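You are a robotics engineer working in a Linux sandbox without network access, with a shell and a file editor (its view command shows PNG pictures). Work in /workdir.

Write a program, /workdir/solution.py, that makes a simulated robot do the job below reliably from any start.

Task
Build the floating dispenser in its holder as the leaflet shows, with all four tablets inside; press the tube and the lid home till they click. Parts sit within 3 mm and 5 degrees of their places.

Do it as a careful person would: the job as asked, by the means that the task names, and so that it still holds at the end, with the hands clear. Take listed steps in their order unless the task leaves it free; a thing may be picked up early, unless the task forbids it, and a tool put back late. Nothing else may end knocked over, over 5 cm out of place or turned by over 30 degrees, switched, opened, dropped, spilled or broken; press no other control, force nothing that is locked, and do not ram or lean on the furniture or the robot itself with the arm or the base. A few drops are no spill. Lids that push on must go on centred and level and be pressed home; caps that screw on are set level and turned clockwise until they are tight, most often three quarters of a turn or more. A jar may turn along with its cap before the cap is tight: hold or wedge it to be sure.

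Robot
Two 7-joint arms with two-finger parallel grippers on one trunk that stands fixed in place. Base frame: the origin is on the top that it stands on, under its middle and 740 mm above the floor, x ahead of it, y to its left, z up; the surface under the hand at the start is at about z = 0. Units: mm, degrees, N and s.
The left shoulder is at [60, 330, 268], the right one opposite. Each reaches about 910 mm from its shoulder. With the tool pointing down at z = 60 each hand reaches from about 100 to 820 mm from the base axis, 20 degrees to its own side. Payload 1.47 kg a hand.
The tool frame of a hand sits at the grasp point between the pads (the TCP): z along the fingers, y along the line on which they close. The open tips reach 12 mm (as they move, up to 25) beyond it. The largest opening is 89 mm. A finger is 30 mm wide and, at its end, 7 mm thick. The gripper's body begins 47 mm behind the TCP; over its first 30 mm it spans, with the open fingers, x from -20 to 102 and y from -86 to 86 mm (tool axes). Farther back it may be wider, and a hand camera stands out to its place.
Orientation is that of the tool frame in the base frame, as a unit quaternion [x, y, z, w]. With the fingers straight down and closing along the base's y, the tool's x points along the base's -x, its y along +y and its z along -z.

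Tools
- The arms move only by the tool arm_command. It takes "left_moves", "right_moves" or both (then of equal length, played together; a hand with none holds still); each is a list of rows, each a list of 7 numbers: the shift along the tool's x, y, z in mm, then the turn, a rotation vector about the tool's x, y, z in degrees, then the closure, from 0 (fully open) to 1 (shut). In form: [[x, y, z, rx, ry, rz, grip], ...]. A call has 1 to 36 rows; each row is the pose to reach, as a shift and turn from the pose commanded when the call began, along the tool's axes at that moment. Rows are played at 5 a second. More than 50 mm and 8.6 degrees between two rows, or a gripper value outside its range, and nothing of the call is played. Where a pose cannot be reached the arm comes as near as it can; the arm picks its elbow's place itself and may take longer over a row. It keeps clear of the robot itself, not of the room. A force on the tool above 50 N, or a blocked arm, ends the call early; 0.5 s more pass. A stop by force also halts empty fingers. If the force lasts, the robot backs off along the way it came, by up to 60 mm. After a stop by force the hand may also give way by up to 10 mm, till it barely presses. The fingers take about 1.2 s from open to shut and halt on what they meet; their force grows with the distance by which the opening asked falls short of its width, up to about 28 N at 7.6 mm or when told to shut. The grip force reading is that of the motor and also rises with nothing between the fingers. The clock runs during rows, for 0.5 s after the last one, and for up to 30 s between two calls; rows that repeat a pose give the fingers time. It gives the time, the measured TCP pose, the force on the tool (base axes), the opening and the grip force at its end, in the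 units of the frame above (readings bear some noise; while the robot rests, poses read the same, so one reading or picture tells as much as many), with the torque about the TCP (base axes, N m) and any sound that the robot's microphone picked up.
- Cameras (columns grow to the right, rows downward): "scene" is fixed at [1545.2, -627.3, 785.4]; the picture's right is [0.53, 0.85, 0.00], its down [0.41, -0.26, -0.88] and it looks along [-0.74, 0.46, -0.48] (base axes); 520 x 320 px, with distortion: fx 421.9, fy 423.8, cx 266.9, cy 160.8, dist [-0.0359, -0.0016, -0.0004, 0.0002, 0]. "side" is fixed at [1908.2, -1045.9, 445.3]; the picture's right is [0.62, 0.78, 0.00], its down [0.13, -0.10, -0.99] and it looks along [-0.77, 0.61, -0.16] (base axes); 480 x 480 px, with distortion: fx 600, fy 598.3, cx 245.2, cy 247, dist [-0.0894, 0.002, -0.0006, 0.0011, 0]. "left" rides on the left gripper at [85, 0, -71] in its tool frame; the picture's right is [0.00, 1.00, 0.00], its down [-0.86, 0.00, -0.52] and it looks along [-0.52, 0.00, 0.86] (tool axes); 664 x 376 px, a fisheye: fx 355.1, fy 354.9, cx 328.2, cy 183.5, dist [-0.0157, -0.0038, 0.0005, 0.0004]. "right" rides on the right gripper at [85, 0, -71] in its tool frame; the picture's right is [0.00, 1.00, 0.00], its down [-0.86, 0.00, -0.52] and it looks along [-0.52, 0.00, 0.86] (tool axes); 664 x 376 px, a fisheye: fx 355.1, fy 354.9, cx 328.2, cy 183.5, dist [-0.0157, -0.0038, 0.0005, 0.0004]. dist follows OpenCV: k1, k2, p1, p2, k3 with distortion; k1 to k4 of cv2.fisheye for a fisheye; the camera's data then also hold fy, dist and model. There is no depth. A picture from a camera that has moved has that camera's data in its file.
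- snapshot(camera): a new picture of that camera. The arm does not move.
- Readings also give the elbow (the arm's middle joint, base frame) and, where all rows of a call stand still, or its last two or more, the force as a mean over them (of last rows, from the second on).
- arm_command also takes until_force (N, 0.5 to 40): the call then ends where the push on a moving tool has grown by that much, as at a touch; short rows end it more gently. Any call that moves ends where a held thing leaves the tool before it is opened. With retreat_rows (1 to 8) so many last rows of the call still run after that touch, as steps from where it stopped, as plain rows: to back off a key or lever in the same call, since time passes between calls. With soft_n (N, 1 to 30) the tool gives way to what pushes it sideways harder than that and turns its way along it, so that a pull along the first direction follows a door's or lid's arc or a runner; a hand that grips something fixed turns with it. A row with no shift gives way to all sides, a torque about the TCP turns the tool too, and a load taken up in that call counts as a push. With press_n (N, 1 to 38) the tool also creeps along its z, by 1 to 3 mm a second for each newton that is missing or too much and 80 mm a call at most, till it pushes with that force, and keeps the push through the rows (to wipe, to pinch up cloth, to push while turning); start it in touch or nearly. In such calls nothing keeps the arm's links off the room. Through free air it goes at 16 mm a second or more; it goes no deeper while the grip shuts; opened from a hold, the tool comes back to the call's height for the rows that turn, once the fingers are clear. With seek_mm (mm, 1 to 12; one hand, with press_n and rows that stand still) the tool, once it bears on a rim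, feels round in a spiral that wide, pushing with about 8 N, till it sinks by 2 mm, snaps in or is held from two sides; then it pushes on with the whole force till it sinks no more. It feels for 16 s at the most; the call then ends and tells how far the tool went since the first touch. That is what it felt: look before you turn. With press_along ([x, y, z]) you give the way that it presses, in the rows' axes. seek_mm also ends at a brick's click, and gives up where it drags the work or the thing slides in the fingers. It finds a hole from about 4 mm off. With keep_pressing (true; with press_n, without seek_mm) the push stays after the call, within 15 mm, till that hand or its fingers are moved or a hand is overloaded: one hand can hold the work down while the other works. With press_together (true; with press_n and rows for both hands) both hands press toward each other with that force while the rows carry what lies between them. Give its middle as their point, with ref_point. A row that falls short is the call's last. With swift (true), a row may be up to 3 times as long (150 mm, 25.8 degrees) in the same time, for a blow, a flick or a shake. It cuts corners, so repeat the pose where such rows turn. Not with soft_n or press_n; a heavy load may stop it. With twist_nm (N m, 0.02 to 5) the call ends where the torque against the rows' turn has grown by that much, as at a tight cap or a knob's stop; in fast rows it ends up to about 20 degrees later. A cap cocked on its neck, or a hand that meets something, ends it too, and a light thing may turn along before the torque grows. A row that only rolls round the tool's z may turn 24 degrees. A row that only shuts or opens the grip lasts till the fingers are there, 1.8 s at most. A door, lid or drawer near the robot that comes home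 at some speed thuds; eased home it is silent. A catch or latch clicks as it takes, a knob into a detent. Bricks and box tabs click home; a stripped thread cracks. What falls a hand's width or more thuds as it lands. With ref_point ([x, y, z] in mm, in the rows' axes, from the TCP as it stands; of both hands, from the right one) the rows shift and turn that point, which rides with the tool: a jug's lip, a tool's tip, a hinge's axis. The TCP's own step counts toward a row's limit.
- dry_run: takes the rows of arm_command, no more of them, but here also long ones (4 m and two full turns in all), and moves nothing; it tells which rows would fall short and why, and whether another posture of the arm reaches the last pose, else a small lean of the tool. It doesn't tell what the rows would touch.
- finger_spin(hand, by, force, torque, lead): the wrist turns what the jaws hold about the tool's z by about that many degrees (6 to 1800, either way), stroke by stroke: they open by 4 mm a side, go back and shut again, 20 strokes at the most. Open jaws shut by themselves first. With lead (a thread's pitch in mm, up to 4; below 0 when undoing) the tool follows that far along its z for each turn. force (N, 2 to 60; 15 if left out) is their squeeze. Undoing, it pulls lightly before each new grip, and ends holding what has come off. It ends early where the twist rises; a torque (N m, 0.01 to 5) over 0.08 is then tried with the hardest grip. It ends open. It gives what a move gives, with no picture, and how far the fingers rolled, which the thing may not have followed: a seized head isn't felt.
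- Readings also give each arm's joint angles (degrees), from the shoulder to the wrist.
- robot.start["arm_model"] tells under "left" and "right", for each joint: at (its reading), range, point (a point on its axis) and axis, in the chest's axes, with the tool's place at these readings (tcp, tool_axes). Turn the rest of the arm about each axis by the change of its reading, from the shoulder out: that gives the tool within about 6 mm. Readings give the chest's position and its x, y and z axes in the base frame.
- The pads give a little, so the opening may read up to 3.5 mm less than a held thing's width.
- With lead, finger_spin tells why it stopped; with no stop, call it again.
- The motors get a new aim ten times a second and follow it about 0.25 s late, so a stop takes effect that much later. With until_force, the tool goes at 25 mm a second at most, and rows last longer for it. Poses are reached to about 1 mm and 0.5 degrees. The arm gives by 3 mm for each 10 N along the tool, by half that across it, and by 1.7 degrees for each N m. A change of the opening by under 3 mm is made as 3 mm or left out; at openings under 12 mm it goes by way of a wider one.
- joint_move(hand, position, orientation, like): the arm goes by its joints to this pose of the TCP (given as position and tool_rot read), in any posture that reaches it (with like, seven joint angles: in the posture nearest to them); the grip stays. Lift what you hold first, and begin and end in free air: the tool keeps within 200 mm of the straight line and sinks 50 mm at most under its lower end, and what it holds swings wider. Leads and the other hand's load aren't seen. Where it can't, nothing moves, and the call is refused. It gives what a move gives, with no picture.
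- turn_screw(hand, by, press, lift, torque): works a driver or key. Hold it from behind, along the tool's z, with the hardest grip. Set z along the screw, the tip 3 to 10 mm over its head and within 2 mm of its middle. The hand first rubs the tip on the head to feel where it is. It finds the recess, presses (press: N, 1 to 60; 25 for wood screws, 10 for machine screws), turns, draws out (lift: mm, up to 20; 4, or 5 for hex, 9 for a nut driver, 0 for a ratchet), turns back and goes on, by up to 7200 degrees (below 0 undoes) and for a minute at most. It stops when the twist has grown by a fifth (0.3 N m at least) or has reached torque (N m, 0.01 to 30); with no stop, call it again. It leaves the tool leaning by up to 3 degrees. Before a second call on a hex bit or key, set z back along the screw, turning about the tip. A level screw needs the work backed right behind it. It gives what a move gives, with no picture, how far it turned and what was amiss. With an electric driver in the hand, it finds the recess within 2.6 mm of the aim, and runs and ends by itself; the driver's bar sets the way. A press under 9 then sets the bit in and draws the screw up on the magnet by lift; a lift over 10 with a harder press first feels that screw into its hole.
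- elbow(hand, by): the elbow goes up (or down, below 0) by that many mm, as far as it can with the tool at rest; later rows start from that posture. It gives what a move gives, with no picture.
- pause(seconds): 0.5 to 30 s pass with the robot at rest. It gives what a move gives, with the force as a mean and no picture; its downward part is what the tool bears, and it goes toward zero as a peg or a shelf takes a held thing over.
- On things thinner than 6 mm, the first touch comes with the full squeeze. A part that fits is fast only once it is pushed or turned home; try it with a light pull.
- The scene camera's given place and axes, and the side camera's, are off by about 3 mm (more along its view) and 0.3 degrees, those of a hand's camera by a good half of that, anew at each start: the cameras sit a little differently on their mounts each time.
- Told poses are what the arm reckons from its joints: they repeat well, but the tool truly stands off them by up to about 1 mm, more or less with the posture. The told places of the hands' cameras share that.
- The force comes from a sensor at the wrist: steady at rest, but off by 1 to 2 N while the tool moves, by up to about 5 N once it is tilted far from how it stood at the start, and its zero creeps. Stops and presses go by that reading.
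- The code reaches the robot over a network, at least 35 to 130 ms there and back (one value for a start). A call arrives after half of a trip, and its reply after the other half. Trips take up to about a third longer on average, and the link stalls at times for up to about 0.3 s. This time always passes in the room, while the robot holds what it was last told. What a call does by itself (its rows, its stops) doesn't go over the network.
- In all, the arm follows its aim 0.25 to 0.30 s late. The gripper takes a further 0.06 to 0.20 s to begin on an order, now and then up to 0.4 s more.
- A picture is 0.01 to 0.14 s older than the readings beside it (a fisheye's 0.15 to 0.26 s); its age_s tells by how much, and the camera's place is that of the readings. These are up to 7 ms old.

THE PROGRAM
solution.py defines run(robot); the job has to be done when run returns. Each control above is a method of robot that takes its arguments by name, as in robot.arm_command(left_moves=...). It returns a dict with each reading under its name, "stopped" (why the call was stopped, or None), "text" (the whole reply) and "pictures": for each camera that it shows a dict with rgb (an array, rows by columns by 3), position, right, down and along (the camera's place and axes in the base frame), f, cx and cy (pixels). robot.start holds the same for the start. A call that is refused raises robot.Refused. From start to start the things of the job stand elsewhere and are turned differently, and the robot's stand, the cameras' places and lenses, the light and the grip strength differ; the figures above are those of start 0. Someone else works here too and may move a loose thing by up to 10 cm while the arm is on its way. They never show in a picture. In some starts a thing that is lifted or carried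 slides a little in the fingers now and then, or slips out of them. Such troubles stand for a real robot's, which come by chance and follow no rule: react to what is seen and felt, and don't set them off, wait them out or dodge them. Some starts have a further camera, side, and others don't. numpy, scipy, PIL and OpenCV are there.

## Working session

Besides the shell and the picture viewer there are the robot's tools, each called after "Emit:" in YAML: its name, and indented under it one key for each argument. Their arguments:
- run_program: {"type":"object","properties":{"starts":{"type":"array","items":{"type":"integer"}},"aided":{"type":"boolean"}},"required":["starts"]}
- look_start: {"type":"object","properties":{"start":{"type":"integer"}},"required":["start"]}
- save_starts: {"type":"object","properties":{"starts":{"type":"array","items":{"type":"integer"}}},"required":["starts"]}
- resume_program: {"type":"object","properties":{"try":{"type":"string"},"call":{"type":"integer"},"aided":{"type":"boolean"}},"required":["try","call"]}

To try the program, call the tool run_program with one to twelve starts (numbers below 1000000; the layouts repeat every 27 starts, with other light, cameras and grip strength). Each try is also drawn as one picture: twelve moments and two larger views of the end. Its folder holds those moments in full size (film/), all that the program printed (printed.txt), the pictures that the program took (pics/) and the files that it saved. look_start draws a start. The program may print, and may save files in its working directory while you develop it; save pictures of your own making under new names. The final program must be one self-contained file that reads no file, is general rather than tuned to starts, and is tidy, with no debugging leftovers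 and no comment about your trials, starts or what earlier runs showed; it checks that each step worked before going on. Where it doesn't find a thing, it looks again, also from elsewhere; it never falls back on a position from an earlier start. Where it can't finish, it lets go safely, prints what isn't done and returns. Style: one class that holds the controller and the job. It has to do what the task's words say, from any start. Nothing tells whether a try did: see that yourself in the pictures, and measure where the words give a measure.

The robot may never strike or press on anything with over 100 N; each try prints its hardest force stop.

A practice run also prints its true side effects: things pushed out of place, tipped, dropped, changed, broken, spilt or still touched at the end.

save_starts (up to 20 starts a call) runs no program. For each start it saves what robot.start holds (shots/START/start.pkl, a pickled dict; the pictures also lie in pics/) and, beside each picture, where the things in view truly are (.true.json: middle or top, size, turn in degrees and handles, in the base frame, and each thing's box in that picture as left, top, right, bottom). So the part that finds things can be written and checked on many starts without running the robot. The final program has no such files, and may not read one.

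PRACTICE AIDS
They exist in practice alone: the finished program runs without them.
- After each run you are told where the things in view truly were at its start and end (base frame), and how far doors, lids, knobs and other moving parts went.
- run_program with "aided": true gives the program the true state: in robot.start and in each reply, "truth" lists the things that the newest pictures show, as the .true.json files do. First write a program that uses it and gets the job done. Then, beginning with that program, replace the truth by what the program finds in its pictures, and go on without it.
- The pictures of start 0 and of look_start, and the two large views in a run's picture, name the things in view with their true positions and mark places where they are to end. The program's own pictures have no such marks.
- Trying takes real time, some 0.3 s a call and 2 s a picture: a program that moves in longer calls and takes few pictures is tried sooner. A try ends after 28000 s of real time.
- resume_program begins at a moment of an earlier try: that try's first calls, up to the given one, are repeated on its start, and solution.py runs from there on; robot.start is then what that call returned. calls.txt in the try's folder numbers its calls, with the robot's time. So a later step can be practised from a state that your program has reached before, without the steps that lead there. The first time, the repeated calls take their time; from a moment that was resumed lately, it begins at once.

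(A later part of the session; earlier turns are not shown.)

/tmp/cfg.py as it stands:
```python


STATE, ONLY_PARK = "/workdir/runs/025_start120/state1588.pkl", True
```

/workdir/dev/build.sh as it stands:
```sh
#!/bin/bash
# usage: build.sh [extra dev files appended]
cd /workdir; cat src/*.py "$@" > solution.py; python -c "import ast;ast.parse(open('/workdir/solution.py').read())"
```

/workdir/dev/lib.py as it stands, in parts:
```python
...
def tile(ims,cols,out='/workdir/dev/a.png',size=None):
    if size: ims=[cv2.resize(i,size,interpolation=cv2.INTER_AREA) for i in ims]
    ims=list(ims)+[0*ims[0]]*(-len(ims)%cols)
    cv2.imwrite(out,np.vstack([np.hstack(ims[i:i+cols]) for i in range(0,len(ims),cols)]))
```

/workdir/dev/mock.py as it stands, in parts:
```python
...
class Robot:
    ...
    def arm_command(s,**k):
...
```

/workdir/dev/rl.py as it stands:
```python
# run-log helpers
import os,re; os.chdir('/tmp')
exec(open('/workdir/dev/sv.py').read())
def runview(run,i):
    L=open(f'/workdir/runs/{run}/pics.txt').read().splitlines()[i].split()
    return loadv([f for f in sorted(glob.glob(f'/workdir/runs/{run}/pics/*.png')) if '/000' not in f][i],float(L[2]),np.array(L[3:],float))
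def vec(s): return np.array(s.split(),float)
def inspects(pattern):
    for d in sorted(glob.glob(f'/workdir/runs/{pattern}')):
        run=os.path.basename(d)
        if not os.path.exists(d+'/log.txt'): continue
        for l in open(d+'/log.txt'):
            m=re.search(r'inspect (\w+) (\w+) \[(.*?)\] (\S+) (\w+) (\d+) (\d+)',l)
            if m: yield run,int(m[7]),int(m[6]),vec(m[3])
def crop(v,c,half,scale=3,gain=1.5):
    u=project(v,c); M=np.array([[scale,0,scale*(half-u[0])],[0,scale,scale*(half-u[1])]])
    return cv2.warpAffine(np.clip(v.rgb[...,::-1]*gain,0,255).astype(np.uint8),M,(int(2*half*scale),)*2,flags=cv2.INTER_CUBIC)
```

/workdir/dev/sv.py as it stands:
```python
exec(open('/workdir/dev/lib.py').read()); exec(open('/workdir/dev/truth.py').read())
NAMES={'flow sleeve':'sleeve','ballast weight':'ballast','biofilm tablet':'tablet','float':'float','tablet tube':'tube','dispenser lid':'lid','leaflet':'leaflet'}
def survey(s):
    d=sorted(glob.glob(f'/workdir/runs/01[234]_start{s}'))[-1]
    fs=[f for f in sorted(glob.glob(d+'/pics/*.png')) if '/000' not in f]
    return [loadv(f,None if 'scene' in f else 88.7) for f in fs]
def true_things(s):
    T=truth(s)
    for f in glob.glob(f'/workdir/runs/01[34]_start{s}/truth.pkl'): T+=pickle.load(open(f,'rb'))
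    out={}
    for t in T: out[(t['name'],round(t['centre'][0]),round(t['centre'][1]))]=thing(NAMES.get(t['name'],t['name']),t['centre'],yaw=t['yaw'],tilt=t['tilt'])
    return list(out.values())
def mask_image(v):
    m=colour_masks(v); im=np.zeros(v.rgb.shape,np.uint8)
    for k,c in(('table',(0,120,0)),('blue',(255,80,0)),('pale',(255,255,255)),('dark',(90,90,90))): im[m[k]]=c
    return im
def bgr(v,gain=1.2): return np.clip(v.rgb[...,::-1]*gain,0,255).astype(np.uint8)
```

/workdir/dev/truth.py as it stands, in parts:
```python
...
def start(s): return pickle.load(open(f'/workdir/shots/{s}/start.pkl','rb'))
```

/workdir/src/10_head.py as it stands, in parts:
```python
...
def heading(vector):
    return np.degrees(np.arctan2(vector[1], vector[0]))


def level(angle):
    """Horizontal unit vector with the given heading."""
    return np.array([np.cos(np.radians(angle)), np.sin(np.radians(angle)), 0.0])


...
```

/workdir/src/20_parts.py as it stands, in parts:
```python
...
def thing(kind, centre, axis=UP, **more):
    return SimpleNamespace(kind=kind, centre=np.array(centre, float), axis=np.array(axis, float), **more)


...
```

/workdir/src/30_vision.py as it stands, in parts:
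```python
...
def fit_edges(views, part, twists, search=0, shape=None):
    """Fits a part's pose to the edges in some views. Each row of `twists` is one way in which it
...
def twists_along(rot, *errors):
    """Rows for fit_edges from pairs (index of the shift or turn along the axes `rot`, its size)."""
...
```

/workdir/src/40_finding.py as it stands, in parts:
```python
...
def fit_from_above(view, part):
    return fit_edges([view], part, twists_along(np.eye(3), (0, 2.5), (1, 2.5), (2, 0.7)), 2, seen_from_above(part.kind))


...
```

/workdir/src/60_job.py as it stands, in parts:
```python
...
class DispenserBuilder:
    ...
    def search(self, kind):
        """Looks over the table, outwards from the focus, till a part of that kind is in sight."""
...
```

```bash
cd /workdir && cat src/40_finding.py
```

```text
# ------------------------------------------------------------------------------------------
# Finding the holder, the leaflet and the wall
# ------------------------------------------------------------------------------------------
CELL = 5.0
GROUND = np.stack(np.meshgrid(np.arange(-100, 1400, CELL), np.arange(-900, 900, CELL), indexing="ij"), -1)


def ground_maps(views, height=0.0):
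    """Maps from above: where any view shows bare table, and where the views show pale or dark."""
    points = np.dstack([GROUND, np.full(GROUND.shape[:2], height)])
    counts = {name: np.zeros(GROUND.shape[:2]) for name in ("table", "pale", "dark", "free")}
    for view in views:
        pixels = project(view, points)
        for name, count in counts.items():
            count += sample(colour_masks(view)[name].astype(np.float32), pixels) * in_picture(view, pixels, 1)
    table = ndimage.binary_opening(counts["table"] > 0.6, iterations=2)
    labels = ndimage.label(table)[0]
    table &= labels == np.bincount(labels[table], minlength=1).argmax()
    shares = {name: counts[name] / np.maximum(counts["free"], 1) * ~table for name in ("pale", "dark")}
    return dict(table=table * 1.0, covered=(counts["free"] > 0.5) & ~table, **shares)


def best_match(layers, size, yaws):
    """Score, place and yaw at which a pattern fits best. A layer is a map and a function that
    tells which places (ahead, aside) of the pattern should show on that map."""
    steps = np.arange(-size, size + 1, CELL)
    x, y = np.meshgrid(steps, steps, indexing="ij")
    best = (-np.inf, None, None)
    for yaw in yaws:
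        cos, sin, _ = level(yaw)
        score = 0
        for image, region in layers:
            kernel = region(cos * x + sin * y, abs(cos * y - sin * x)).astype(np.float32)
            score = score + cv2.filter2D(image.astype(np.float32), -1, kernel / kernel.sum(), borderType=0)
        if score.max() / len(layers) > best[0]:
            best = (score.max() / len(layers), GROUND[np.unravel_index(score.argmax(), score.shape)], yaw)
    return best


def find_holder(views):
    """The dark square plate as (x, y, yaw), or None."""
    maps = ground_maps(views, PLATE_TOP)
    dark = maps["dark"] * (np.linalg.norm(GROUND, axis=-1) > 110)
    score, place, yaw = best_match(
        [(dark, lambda ahead, aside: np.maximum(abs(ahead), aside) < PLATE_HALF),
         (maps["table"], lambda ahead, aside: abs(np.maximum(abs(ahead), aside) - PLATE_HALF - 8) < 8)],
        110, range(-44, 46, 2))
    return np.array([*place, yaw]) if score > 0.7 else None


def find_leaflet(views):
    """The middle of the leaflet's lower edge and the way in which it leans, or None."""
    maps = ground_maps(views)
    score, place, yaw = best_match(
        [(maps["table"], lambda ahead, aside: (abs(ahead + 12) < 12) & (aside < LEAFLET_HALF)),
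         (maps["pale"], lambda ahead, aside: (abs(ahead - 12) < 12) & (aside < LEAFLET_HALF)),
         (maps["covered"], lambda ahead, aside: (abs(ahead - 90) < 90) & (aside < LEAFLET_HALF)),
         (maps["table"], lambda ahead, aside: (abs(ahead - 45) < 45) & (abs(aside - LEAFLET_HALF - 15) < 15))],
        290, np.arange(-135, 135, 1.5))
    return np.array([*place, yaw]) if score > 0.75 else None


def find_wall(views, holder, leaflet):
    """The wall behind the leaflet, which runs along the table: its direction and its distance."""
    away = level(holder[2] + 90 * np.round((leaflet[2] - holder[2]) / 90))[:2]
    cells = GROUND[ground_maps(views)["table"] > 0]
    strips = np.round(cells @ [-away[1], away[0]] / 40)
    edge = np.percentile([(cells[strips == strip] @ away).max() for strip in np.unique(strips)], 75)
    behind = leaflet[:2] + LEAFLET_DEPTH * level(leaflet[2])[:2]
    return np.append(away, 0.0), max(edge, behind @ away) + WALL_GAP


def bolt_pixels(view, holder):
    """Pixels of the holder's bolt heads near where they are expected; NaN for those not seen."""
    places, grey = bolt_places(holder), view.rgb.mean(-1)
    rows, columns = np.indices(grey.shape)
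    found = np.full((4, 2), np.nan)
    for index, place in enumerate(places):
        pixel, scale = project(view, place), view.focal[0] / np.linalg.norm(place - view.pos)
        if not in_picture(view, pixel, 13 * scale) or behind_fingers(view, place[None], 6.0)[0]:
            continue
        for radius in (11.0, 9.5, 9.5, 7.6, 7.6):
            near = np.hypot(columns - pixel[0], rows - pixel[1]) < radius * scale
            low, high = np.percentile(grey[near], [25, 88])
            weight = np.clip((grey[near] - low) / (high - low + 1e-6) * 2.5 - 0.5, 0, 1) + 1e-9
            pixel = np.array([weight @ columns[near], weight @ rows[near]]) / weight.sum()
        if high > 1.3 * low:
            found[index] = pixel
    return found


def fit_holder_and_mount(views, holder):
    """Fits the holder and the error of a hand camera's mount to the bolts in that hand's views.
    Gives both, or None where too few bolts agree."""
    mount = np.zeros(6)
    for _ in range(2):
        pixels = np.array([bolt_pixels(remounted(view, mount), holder) for view in views])
        seen = ~np.isnan(pixels[..., 0])
        if seen.sum() < 6:
            return None

        def misfit(values):
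            model = np.array([project(remounted(view, values[3:]), bolt_places(values)) for view in views])
            return np.concatenate([(model - pixels)[seen].ravel(), values[3:6] * 0.15, values[6:] * 1.5])

        result = least_squares(misfit, np.concatenate([holder, mount]), loss="cauchy", f_scale=0.7)
        holder, mount = result.x[:3], result.x[3:]
    return (holder, mount) if np.percentile(abs(result.fun[:-6]), 75) < 1.0 else None


# ------------------------------------------------------------------------------------------
# Finding the loose parts
# ------------------------------------------------------------------------------------------
def rest_height(kind, lying):
    """How high the middle of a part is when it rests on the table."""
    if lying:
        return TUBE_REST_HEIGHT if kind == "tube" else PARTS[kind].radius
    return PARTS[kind].height / 2


def lying_slant(kind):
    return TUBE_REST_SLANT if kind == "tube" else 90.0


def resting(kind, place, lying_towards=None):
    """A part at rest on the table: upright, or lying with its top towards a heading."""
    if lying_towards is None:
        return thing(kind, [*place[:2], rest_height(kind, False)])
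    lean = np.radians(lying_slant(kind))
    return thing(kind, [*place[:2], rest_height(kind, True)], np.sin(lean) * level(lying_towards) + np.cos(lean) * UP)


def is_lying(part):
    return bool(45 < slant(part.axis) < 135)


def is_unusual(part):
    """Whether a part rests otherwise than it is laid out: the tube lying, the others upright."""
    return is_lying(part) != (part.kind == "tube") or slant(part.axis) > 135


def patch_maps(view, colour):
    """A view's patches of one colour, and four layers: how well each pixel suits the inside of
    such a part, how well its surroundings, whether it shows table, and whether it is in sight."""
    masks = colour_masks(view)
    if (colour, "patches") not in masks:
        solid = cv2.morphologyEx(masks[colour].astype(np.uint8), cv2.MORPH_CLOSE, np.ones((3, 3), np.uint8)) > 0
        labels = ndimage.label(ndimage.binary_fill_holes(solid) & ~solid)[0]
        holes = (labels > 0) & (np.bincount(labels.ravel())[labels] < 0.06 * labels.size)
        patches = solid | holes
        solid |= holes & ~masks["table"]
        inside = np.where(solid, 1.0, np.where(masks["table"], 0.0, 0.4))
        around = np.where(masks["table"], 1.0, np.where(solid, 0.0, 0.75))
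        layers = np.dstack([inside, around, masks["table"], masks["free"]]) * masks["free"][..., None]
        masks[colour, "patches"] = patches, cv2.GaussianBlur(layers.astype(np.float32), (0, 0), 0.8)
    return masks[colour, "patches"]


def silhouette(view, part, core=False):
    """A part's convex outline in a view. Its core leaves out what may be lost in the shade."""
    shape = PARTS[part.kind]
    corners = circles(shape.core if core else shape.outline, 24)[0] @ frame_along(part.axis).T + part.centre
    if core and shape.colour == "pale" and part.kind != "float":
        corners = corners[corners[:, 2] > 0.3 * corners[:, 2].max()]
    return cv2.convexHull(project(view, corners).astype(np.float32), clockwise=False)[:, 0]


def covers(view, part, point, margin):
    """Whether a point lies within a part's silhouette, widened by `margin` pixels."""
    return cv2.pointPolygonTest(silhouette(view, part), tuple(map(float, project(view, point))), True) > -margin


def rim_pixels(hull, widening):
    """Evenly spaced pixels round a convex outline that is widened by so many pixels."""
    hull = np.vstack([hull, hull[:1]])
    run = np.append(0, np.cumsum(np.linalg.norm(np.diff(hull, axis=0), axis=1)))
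    rim = np.column_stack([np.interp(np.linspace(0, run[-1], 48, endpoint=False), run, each) for each in hull.T])
    return rim + widening * unit(np.roll(rim, -1, 0) - np.roll(rim, 1, 0))[:, ::-1] * [1, -1]


def outline_match(view, part, span, count=9):
    """Slides a part's outline over the table by up to `span`. Gives the best match with the
    view's colours, the share of the outline that is in sight, and the shift."""
    steps = np.linspace(-span, span, count)
    shifts = np.stack(np.meshgrid(steps, steps, 0.0), -1).reshape(-1, 3)
    slide = (project(view, part.centre + shifts) - project(view, part.centre))[:, None]
    slack = view.focal[0] / np.linalg.norm(part.centre - view.pos) * (0.6 + 0.7 * span / (count - 1))
    layers, core = patch_maps(view, PARTS[part.kind].colour)[1], rim_pixels(silhouette(view, part, True), -0.5 - slack)
    inner, deeper = sample(layers, slide + core), sample(layers, slide + 0.6 * core + 0.4 * core.mean(0))
    outer = sample(layers, slide + rim_pixels(silhouette(view, part), 2.0 + slack))
    seen = np.minimum(inner[..., 3].mean(1), outer[..., 3].mean(1))
    filled = (inner[..., 0] * (1 - 0.5 * deeper[..., 2])).sum(1) / (inner[..., 3].sum(1) + 1)
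    apart = outer[..., 1].sum(1) / (outer[..., 3].sum(1) + 1)
    score = (filled + apart - 1) * (outer[..., 2].mean(1) > 0.3 * seen) * (seen > 0.3)
    best = score.argmax()
    return score[best], seen[best], shifts[best]


def is_gone(view, part):
    """Whether a view shows bare table where a part is thought to be."""
    core = rim_pixels(silhouette(view, part, True), 0.0)
    layers = sample(patch_maps(view, "pale")[1], np.array([share * core + (1 - share) * core.mean(0) for share in (0.3, 0.6)]))
    return layers[..., 2].mean() > (0.7 if part.kind == "float" else 0.5)


def patch_middles(view, colour):
    """Middle pixel and inner radius of each patch of a colour that has table beside it."""
    patches, layers = patch_maps(view, colour)
    depth = cv2.GaussianBlur(ndimage.distance_transform_edt(np.pad(patches, 1))[1:-1, 1:-1], (0, 0), 1.5)
    peaks = np.argwhere((depth == ndimage.maximum_filter(depth, 9)) & (depth > 2))
    middles = []
    for row, column in sorted(peaks, key=lambda peak: -depth[tuple(peak)]):
        pixel, radius = np.array([column, row]), depth[row, column]
        ring = pixel + (1.5 * radius + 3) * circles([(1, 0)], 24)[0][None, :, :2]
        if sample(layers, ring)[0, :, 2].mean() > 0.15 and all(
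                np.linalg.norm(pixel - other) > 1.2 * size for other, size in middles):
            middles.append((pixel, radius))
    return middles


def fitted_poses(view, kind, pixel, radius, allowed):
    """The best upright and the best lying pose of a part at a patch with that inner radius."""
    shape = PARTS[kind]
    for headings in [[None]] if kind == "float" else [[None], range(0, 180, 15)]:
        place = at_height(view, pixel, rest_height(kind, headings[0] is not None))
        width = radius * np.linalg.norm(place - view.pos) / view.focal[0]
        if not allowed(place) or not 0.35 * min(shape.radius, shape.height / 2) < width < 1.35 * shape.radius + 4:
            continue
        size, best = max(shape.radius, shape.height / 2), None
        for span, turns in ((0.6 * size, headings), (0.15 * size, (-6, 0, 6)), (0.05 * size, (-2, 0, 2))):
            options = turns if best is None else [None] if best[1] is None else [best[1] + each for each in turns]
            best = max(((outline_match(view, resting(kind, place, each), span), each) for each in options),
                       key=lambda match: match[0][0])
            place = place + best[0][2]
            if best[0][0] < 0.35:
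                break
        if best[0][0] > 0.5 and best[0][1] > 0.5:
            part = resting(kind, place, best[1])
            part.view = view
            yield part


def fit_at_rest(view, part):
    """Fits a loose part to its edges. Where few of them are found, it may rest in another way."""
    def best_fit(axes, lying):
        errors = [(0, 4.0), (1, 4.0)] + [(5, 4.0)] * lying
        guesses = [thing(kind, at_height(view, project(view, part.centre), rest_height(kind, lying)), axis)
                   for kind in PARTS if LOOKS_LIKE.get(kind, kind) == part.kind for axis in axes]
        return max((fit_edges([view], guess, twists_along(np.eye(3), *errors), len(errors)) for guess in guesses),
                   key=lambda each: each.support)

    best = best_fit([part.axis], is_lying(part))
    if best.support < 0.5 and part.kind != "float":
        axes = [UP, -UP] if is_lying(part) else [resting(part.kind, part.centre, each).axis for each in range(0, 180, 15)]
        other = best_fit(axes, not is_lying(part))
        best = other if other.support > max(best.support + 0.2, 0.6) else best
    if part.kind in OPEN_END and not is_lying(best):
        best.axis = cup_axis(view, best)
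    return best


def cup_axis(view, cup):
    """The axis of a standing sleeve or lid, by whether a dark inner wall shows within its upper rim."""
    top = PARTS[cup.kind].height / 2
    rim, wall = (surface_values(view, colour_masks(view)["light"], thing(cup.kind, cup.centre), rings)[0]
                 for rings in ([(24.7, top)], [(19, top), (21, top)]))
    if len(wall) < 80:
        return cup.axis
    return UP * OPEN_END[cup.kind] * (1 if np.median(rim) - np.percentile(wall, 15) > 0.38 else -1)


def surface_values(view, image, part, rings):
    """An image's values on circles round a part's axis, and how squarely the wall faces the camera there."""
    points, tangents = (each @ frame_along(part.axis).T for each in circles(rings, 48))
    facing = (np.cross(tangents, part.axis) * unit(view.pos - part.centre - points)).sum(1)
    pixels = project(view, part.centre + points)
    clear = in_picture(view, pixels, 1) & ~behind_fingers(view, part.centre + points, 1.0)
    return sample(image, pixels[None])[0][clear], facing[clear]


def slot_evidence(views, tube):
    """A vector along the tube, away from the end that shows slots; it is longer the plainer that is."""
    lead = 0.0
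    for view in views:
        grooves = cv2.morphologyEx(colour_masks(view)["light"], cv2.MORPH_BLACKHAT, np.ones((13, 13), np.uint8))
        ends = [surface_values(view, grooves, tube, [(22.2, end * along) for along in range(18, 52, 3)])
                for end in (-1, 1)]
        if all((facing > 0.35).sum() > 30 for _, facing in ends):
            foot, top = (values[facing > 0.35].mean() for values, facing in ends)
            lead += foot - top
    return lead * tube.axis


def other_way_round(part):
    return part.axis * [-1, -1, 1] if is_lying(part) else -part.axis


def tints(views, disc):
    """How green a disc looks in each view, the table being 1: tablets are tinted, the ballast is bare metal."""
    found = []
    for view in views:
        face = PARTS[disc.kind].height / 2 * np.sign((view.pos - disc.centre) @ disc.axis)
        image = np.dstack([colour_masks(view)["green"], view.smooth.max(-1)])
        values = surface_values(view, image, disc, [(4, face), (9, face)])[0]
        if len(values) > 60 and np.median(values[:, 1]) < 245:
            found.append(np.median(values[:, 0]))
    return found


def stack_height(view, tablet):
    """How high the top tablet in the tube reaches, by how large its dark disc looks from above."""
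    heights = np.arange(10.0, 135.0)
    rings = circles([(PARTS["tablet"].radius, height) for height in heights], 72)[0] + tablet.centre * [1, 1, 0]
    light = sample(colour_masks(view)["light"], project(view, rings).reshape(len(heights), 72, 2))
    light = ndimage.gaussian_filter1d(light, 1, axis=1, mode="wrap")
    edge = heights[ndimage.gaussian_filter1d(light, 2, axis=0, order=1).argmax(0)]
    return np.median(edge + np.roll(edge, 36)) / 2 + 2.3


def is_seated(view, part):
    """Whether a view from above shows a part in its place in the dispenser."""
    shape = PARTS[part.kind]
    if part.kind == "tablet":
        return min(tints([view], part), default=1.0) > TINT_LIMIT - 0.05 and stack_height(view, part) > top_of(part) - 9
    colour = colour_masks(view)[shape.colour].astype(np.float32)
    face = surface_values(view, colour, part, [np.array(TOP_FACES[part.kind]) - [0.0, shape.height / 2]])[0]
    return face.sum() > 0.6 * len(face) and (part.kind in DROPPED_IN or fit_from_above(view, part).support > 0.3)


def fit_from_above(view, part):
    return fit_edges([view], part, twists_along(np.eye(3), (0, 2.5), (1, 2.5), (2, 0.7)), 2, seen_from_above(part.kind))


def find_parts(views, kinds, allowed, built=()):
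    """The loose parts of these kinds in some views, at `allowed` places and apart from those `built` in."""
    shapes = {"tablet" if kind == "ballast" else kind for kind in kinds}
    candidates = [part for view in views for colour in {PARTS[kind].colour for kind in shapes}
                  for pixel, radius in patch_middles(view, colour) for kind in shapes if PARTS[kind].colour == colour
                  for part in fitted_poses(view, kind, pixel, radius, allowed) if allowed(part.centre)]
    for part in candidates:
        matches = np.array([outline_match(view, part, 3.0 if len(views) > 1 else 0.5, 5)[:2] for view in views])
        matches[:, 0] -= 0.12 * is_unusual(part)
        part.match = max(matches[:, 0] * (matches[:, 1] > 0.5))
        part.weight = (np.maximum(matches[:, 0] - 0.4, 0) ** 2 * matches[:, 1]).sum()
    found = []
    for part in sorted(candidates, key=lambda each: -each.weight):
        if part.match > 0.6 and not any(is_gone(view, part) for view in views) and not any(
                covers(part.view, other, part.centre, 2) or np.linalg.norm(part.centre - other.centre) < 25
                for other in [*built, *found]):
            found.append(part)
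    for part in found:
        part.pointing = slot_evidence(views, part) if part.kind == "tube" else np.zeros(3)
        part.tints = tints(views, part) if part.kind == "tablet" else []
    return found
```

```bash
cd /workdir && cat > /tmp/t.py <<'E'
exec(open('/workdir/dev/rl.py').read())
np.set_printoptions(precision=2,suppress=True,linewidth=200)
ims=[]
for d in sorted(glob.glob('/workdir/runs/02[37]_*')):
    run=os.path.basename(d); L=open(d+'/log.txt').read().splitlines()
    for i,l in enumerate(L):
        if 'down ballast' in l:
            down=vec(re.search(r'\[(.*?)\]',l)[1]); h=[x for x in L[:i] if 'held ballast' in x][-1]; idx=int(h.split()[-1]); held=vec(re.search(r'\[(.*?)\]',h)[1])
            ins=[x for x in L[:i] if 'inspect' in x][-1]; c=vec(re.search(r'\[(.*?)\]',ins)[1])
            after=[x for x in L[i:] if 'inspect' in x][0]; c2=vec(re.search(r'\[(.*?)\]',after)[1])
            v=runview(run,idx); fit=fit_from_above(v,thing('sleeve',[c[0],c[1],41]))
            bal=v.tool_pos+v.tool_rot@held
            print(run,'rim-socket',fit.centre-[c[0],c[1],41],round(fit.support,2),'down',down[:2],'ballast-rim',(c+down-fit.centre)[:2],np.linalg.norm((c+down-fit.centre)[:2]).round(2),'after',(c2-c)[:2],'heldy',held[1], 'tilt',h.split()[-4])
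            if len(ims)<6: ims.append(crop(v,bal,110,2))
tile(ims,3)
E
python /tmp/t.py
```

```text
023_start123 rim-socket [ 0.54 -0.59  0.12] 0.69 down [ 0.19 -0.73] ballast-rim [-0.35 -0.14] 0.37 after [ 0.81 -0.38] heldy 0.29 tilt 0.39
023_start125 rim-socket [ 0.95 -0.26  0.22] 0.65 down [0.82 0.63] ballast-rim [-0.13  0.89] 0.9 after [ 0.97 -0.63] heldy -0.03 tilt 0.33
023_start126 rim-socket [1.18 0.46 0.5 ] 0.67 down [ 0.05 -0.61] ballast-rim [-1.13 -1.07] 1.56 after [ 0.33 -1.33] heldy 0.38 tilt 0.02
023_start127 rim-socket [ 1.15 -1.56  0.61] 0.71 down [0.41 0.27] ballast-rim [-0.74  1.83] 1.98 after [-0.06 -2.51] heldy 0.35 tilt 0.63
023_start128 rim-socket [0.5  0.02 0.45] 0.7 down [ 0.09 -0.6 ] ballast-rim [-0.41 -0.62] 0.74 after [0.06 0.05] heldy -0.49 tilt 0.4
023_start129 rim-socket [ 0.62 -0.32  0.29] 0.73 down [ 0.51 -0.14] ballast-rim [-0.11  0.18] 0.22 after [-1.51  0.62] heldy 0.19 tilt 0.38
023_start130 rim-socket [0.95 0.6  0.45] 0.72 down [-0.07 -0.61] ballast-rim [-1.02 -1.21] 1.58 after [0.15 0.75] heldy 0.74 tilt 0.24
023_start131 rim-socket [ 0.72 -0.17  0.19] 0.44 down [0.23 0.56] ballast-rim [-0.49  0.73] 0.88 after [-1.87 -0.71] heldy -0.28 tilt 0.41
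023_start132 rim-socket [-0.29 -0.64  0.11] 0.69 down [ 0.87 -0.04] ballast-rim [1.16 0.6 ] 1.31 after [-0.8  0.4] heldy 0.56 tilt 0.43
023_start133 rim-socket [ 0.12 -0.14  0.22] 0.67 down [0.71 0.44] ballast-rim [0.59 0.58] 0.83 after [0.63 0.09] heldy 0.91 tilt -0.02
023_start134 rim-socket [-0.02  1.05  0.48] 0.64 down [-0.22 -0.22] ballast-rim [-0.2  -1.27] 1.29 after [1.19 0.13] heldy -0.13 tilt 0.36
027_start135 rim-socket [ 1.   -0.67  0.39] 0.71 down [-0.21  0.27] ballast-rim [-1.21  0.94] 1.53 after [0.25 0.  ] heldy 0.45 tilt 0.7
027_start136 rim-socket [-0.22  0.    0.18] 0.67 down [0.29 0.36] ballast-rim [0.51 0.36] 0.62 after [ 0.91 -0.37] heldy 0.37 tilt 0.57
027_start137 rim-socket [0.46 0.55 0.17] 0.68 down [-0.01  0.38] ballast-rim [-0.47 -0.17] 0.5 after [-0.43  0.92] heldy 0.23 tilt 0.04
027_start138 rim-socket [0.33 0.62 0.24] 0.67 down [0.32 0.42] ballast-rim [-0.01 -0.2 ] 0.2 after [-0.55  0.07] heldy 0.49 tilt 0.5
027_start139 rim-socket [-1.04  0.07  0.25] 0.71 down [-0.04  0.18] ballast-rim [1.   0.11] 1.0 after [ 0.06 -0.18] heldy -0.28 tilt 0.43
027_start140 rim-socket [ 0.34 -0.37  0.24] 0.64 down [ 0.52 -0.28] ballast-rim [0.18 0.09] 0.2 after [-0.42 -0.37] heldy 0.3 tilt 0.69
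027_start141 rim-socket [ 0.54 -0.35  0.58] 0.7 down [-0.03  0.74] ballast-rim [-0.57  1.09] 1.23 after [ 0.07 -0.15] heldy 0.38 tilt 0.79
027_start142 rim-socket [ 0.81 -0.49  0.81] 0.7 down [ 0.25 -0.89] ballast-rim [-0.56 -0.4 ] 0.69 after [-0.27  0.33] heldy -0.7 tilt 0.64
027_start143 rim-socket [ 0.37  0.5  -0.03] 0.69 down [0.03 0.42] ballast-rim [-0.34 -0.08] 0.35 after [-0.27 -0.65] heldy -0.03 tilt 0.34
027_start144 rim-socket [ 0.71 -0.84  0.59] 0.71 down [-0.06 -0.16] ballast-rim [-0.77  0.68] 1.03 after [-0.38 -1.01] heldy -0.37 tilt 0.68
027_start145 rim-socket [ 1.19 -0.53  0.34] 0.66 down [-0.18  0.45] ballast-rim [-1.37  0.98] 1.69 after [-0.08 -0.42] heldy 0.14 tilt 0.44
027_start146 rim-socket [ 0.31 -0.35  0.01] 0.7 down [0.67 0.5 ] ballast-rim [0.36 0.85] 0.93 after [ 0.56 -1.05] heldy 0.06 tilt 0.14
```

```bash
cd /workdir && cat > dev/drop.py <<'E'


def run(robot):
    hand = "right"
    print(robot.start[hand + "_position"], robot.start[hand + "_gripper_width"], robot.start[hand + "_wrist_force"])
    if LOOK:
        robot.snapshot(camera=hand)
    if any(SHIFT):
        robot.arm_command(right_moves=[[*SHIFT, 0, 0, 0, 1]] * 2)
    r = robot.arm_command(right_moves=[[0, 0, 0, 0, 0, 0, 1 - WIDTH / 89]] * 3)
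    print(r["text"])
    robot.arm_command(right_moves=[[0, 0, -20 * k, 0, 0, 0, 0] for k in (1, 2, 3, 3)])
    robot.snapshot(camera=hand)
E
echo 'LOOK, SHIFT, WIDTH = True, (0,0,0), 42' > /tmp/cfg.py; bash dev/build.sh /tmp/cfg.py dev/drop.py
```

```text
(no output)
```

Emit:
resume_program:
  try: "runs/027_start143"
  call: 64

```text
start 143: the program ran to its end; ended at 107 s after 4 calls; force stops 0; side effects: none; picture: runs/028_start143/film.png
truly, at the start (base frame, mm): flow sleeve middle [278.0, 209.0, 29.0], turned -65.0 degrees; ballast weight middle [206.0, 128.0, 7.0], turned 165.0 degrees; biofilm tablet middle [196.0, 207.0, 8.0], turned 28.0 degrees; biofilm tablet middle [467.0, -17.0, 8.0], turned -26.0 degrees; biofilm tablet middle [443.0, 49.0, 8.0], turned -128.0 degrees; biofilm tablet middle [381.0, -183.0, 8.0], turned 157.0 degrees; float middle [231.0, 374.0, 19.0], turned 173.0 degrees; tablet tube middle [170.0, -56.0, 27.0], turned -146.0 degrees; dispenser lid middle [370.0, 203.0, 9.0], turned 17.0 degrees; leaflet middle [639.0, 16.0, 133.0], turned -87.0 degrees
truly, at the end (base frame, mm): flow sleeve middle [331.0, 50.0, 41.0], turned -75.0 degrees; ballast weight middle [331.0, 50.0, 23.0], turned 147.0 degrees; biofilm tablet middle [196.0, 207.0, 8.0], turned 28.0 degrees; biofilm tablet middle [467.0, -17.0, 8.0], turned -26.0 degrees; biofilm tablet middle [443.0, 49.0, 8.0], turned -128.0 degrees; biofilm tablet middle [381.0, -183.0, 8.0], turned 157.0 degrees; float middle [231.0, 374.0, 19.0], turned 173.0 degrees; tablet tube middle [170.0, -56.0, 27.0], turned -146.0 degrees; dispenser lid middle [370.0, 203.0, 9.0], turned 17.0 degrees; leaflet middle [639.0, 16.0, 133.0], turned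 -87.0 degrees
[330.1, 49.9, 95.7] 33.1 [-0.4, 0.0, -1.0]
clock: 105.8
left_position: [358.1, 581.1, 380.3]
left_tool_rot: [0.719, 0.695, 0.002, 0.003]
left_wrist_force: [0.0, 0.1, 0.0]
left_mean force: [-0.02, -0.02, 0.0]
left_torque: [0.0, 0.0, 0.0]
left_gripper_width: 88.9
left_grasp_force: 0.0
left_joint angles: [-38.9, -16.5, -1.1, 109.0, -0.1, 87.2, 48.1]
left_elbow: [34.0, 309.9, 563.8]
right_position: [330.1, 49.9, 95.7]
right_tool_rot: [0.966, 0.258, -0.001, 0.002]
right_wrist_force: [-0.4, 0.0, -0.4]
right_mean force: [-0.43, -0.02, -0.44]
right_torque: [-0.01, -0.06, 0.01]
right_gripper_width: 42.5
right_grasp_force: 0.0
right_joint angles: [56.6, 10.5, -2.0, 127.7, 0.4, 42.1, 24.4]
right_elbow: [119.0, -243.2, 545.8]
right joints allow a turn about the tool's z of: [150.0, -200.0]
chest position: [-0.1, 0.0, 268.0]
chest axes: [[1.0, 0.0, 0.0], [0.0, 1.0, 0.0], [0.0, 0.0, 1.0]]
```

```bash
cd /workdir && sed -i 's/    print(r\["text"\])/    print(r["text"].partition("heard")[2])/' dev/drop.py; echo 'LOOK, SHIFT, WIDTH = False, (0,0,0), 42' > /tmp/cfg.py; bash dev/build.sh /tmp/cfg.py dev/drop.py
```

```text
(no output)
```

Emit:
resume_program:
  try: "runs/027_start143"
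  call: 64

```text
start 143: the program ran to its end; ended at 107 s after 3 calls; force stops 0; side effects: none; picture: runs/029_start143/film.png
truly, at the start (base frame, mm): flow sleeve middle [278.0, 209.0, 29.0], turned -65.0 degrees; ballast weight middle [206.0, 128.0, 7.0], turned 165.0 degrees; biofilm tablet middle [196.0, 207.0, 8.0], turned 28.0 degrees; biofilm tablet middle [467.0, -17.0, 8.0], turned -26.0 degrees; biofilm tablet middle [443.0, 49.0, 8.0], turned -128.0 degrees; biofilm tablet middle [381.0, -183.0, 8.0], turned 157.0 degrees; float middle [231.0, 374.0, 19.0], turned 173.0 degrees; tablet tube middle [170.0, -56.0, 27.0], turned -146.0 degrees; dispenser lid middle [370.0, 203.0, 9.0], turned 17.0 degrees; leaflet middle [639.0, 16.0, 133.0], turned -87.0 degrees
truly, at the end (base frame, mm): flow sleeve middle [330.0, 49.0, 41.0], turned -72.0 degrees; ballast weight middle [329.0, 48.0, 33.0], turned 110.0 degrees; biofilm tablet middle [196.0, 207.0, 8.0], turned 28.0 degrees; biofilm tablet middle [467.0, -17.0, 8.0], turned -26.0 degrees; biofilm tablet middle [443.0, 49.0, 8.0], turned -128.0 degrees; biofilm tablet middle [381.0, -183.0, 8.0], turned 157.0 degrees; float middle [231.0, 374.0, 19.0], turned 173.0 degrees; tablet tube middle [170.0, -56.0, 27.0], turned -146.0 degrees; dispenser lid middle [370.0, 203.0, 9.0], turned 17.0 degrees; leaflet middle [639.0, 16.0, 133.0], turned -87.0 degrees
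[330.1, 49.9, 95.7] 33.1 [-0.4, 0.0, -1.0]
```

```bash
cd /workdir && cat > /tmp/t.py <<'E'
exec(open('/workdir/dev/rl.py').read())
np.set_printoptions(precision=2,suppress=True,linewidth=200)
ims=[]
for i in (17,18,19,38,39,40):
    v=runview('027_start143',i); c=np.array([330.6,49.2,33.]); im=crop(v,c+[0,0,17],90,2.5,1.3)
    fits=[fit_edges([v],thing('ballast',c,level(h)),twists_along(np.eye(3),(0,1.),(1,1.),(5,6.)),3) for h in range(0,180,20)]
    print(i,[(round(heading(f.axis)%180),round(f.support,2)) for f in fits])
    ims.append(im)
tile(ims,3)
E
python /tmp/t.py
```

```text
17 [(16, np.float64(0.55)), (19, np.float64(0.67)), (24, np.float64(0.5)), (46, np.float64(0.17)), (85, np.float64(0.33)), (87, np.float64(0.27)), (106, np.float64(0.43)), (141, np.float64(0.23)), (161, np.float64(0.27))]
18 [(16, np.float64(0.47)), (19, np.float64(0.69)), (23, np.float64(0.5)), (47, np.float64(0.17)), (77, np.float64(0.22)), (93, np.float64(0.21)), (124, np.float64(0.4)), (138, np.float64(0.21)), (159, np.float64(0.27))]
19 [(16, np.float64(0.49)), (17, np.float64(0.55)), (23, np.float64(0.48)), (51, np.float64(0.21)), (70, np.float64(0.16)), (102, np.float64(0.31)), (113, np.float64(0.28)), (140, np.float64(0.34)), (162, np.float64(0.33))]
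38 [(17, np.float64(0.46)), (19, np.float64(0.51)), (23, np.float64(0.44)), (50, np.float64(0.3)), (78, np.float64(0.28)), (97, np.float64(0.21)), (124, np.float64(0.26)), (139, np.float64(0.28)), (167, np.float64(0.3))]
39 [(8, np.float64(0.32)), (19, np.float64(0.58)), (24, np.float64(0.52)), (73, np.float64(0.23)), (77, np.float64(0.28)), (87, np.float64(0.24)), (127, np.float64(0.36)), (148, np.float64(0.28)), (172, np.float64(0.24))]
40 [(16, np.float64(0.34)), (20, np.float64(0.61)), (24, np.float64(0.41)), (74, np.float64(0.27)), (89, np.float64(0.28)), (87, np.float64(0.21)), (122, np.float64(0.3)), (138, np.float64(0.32)), (172, np.float64(0.35))]
```

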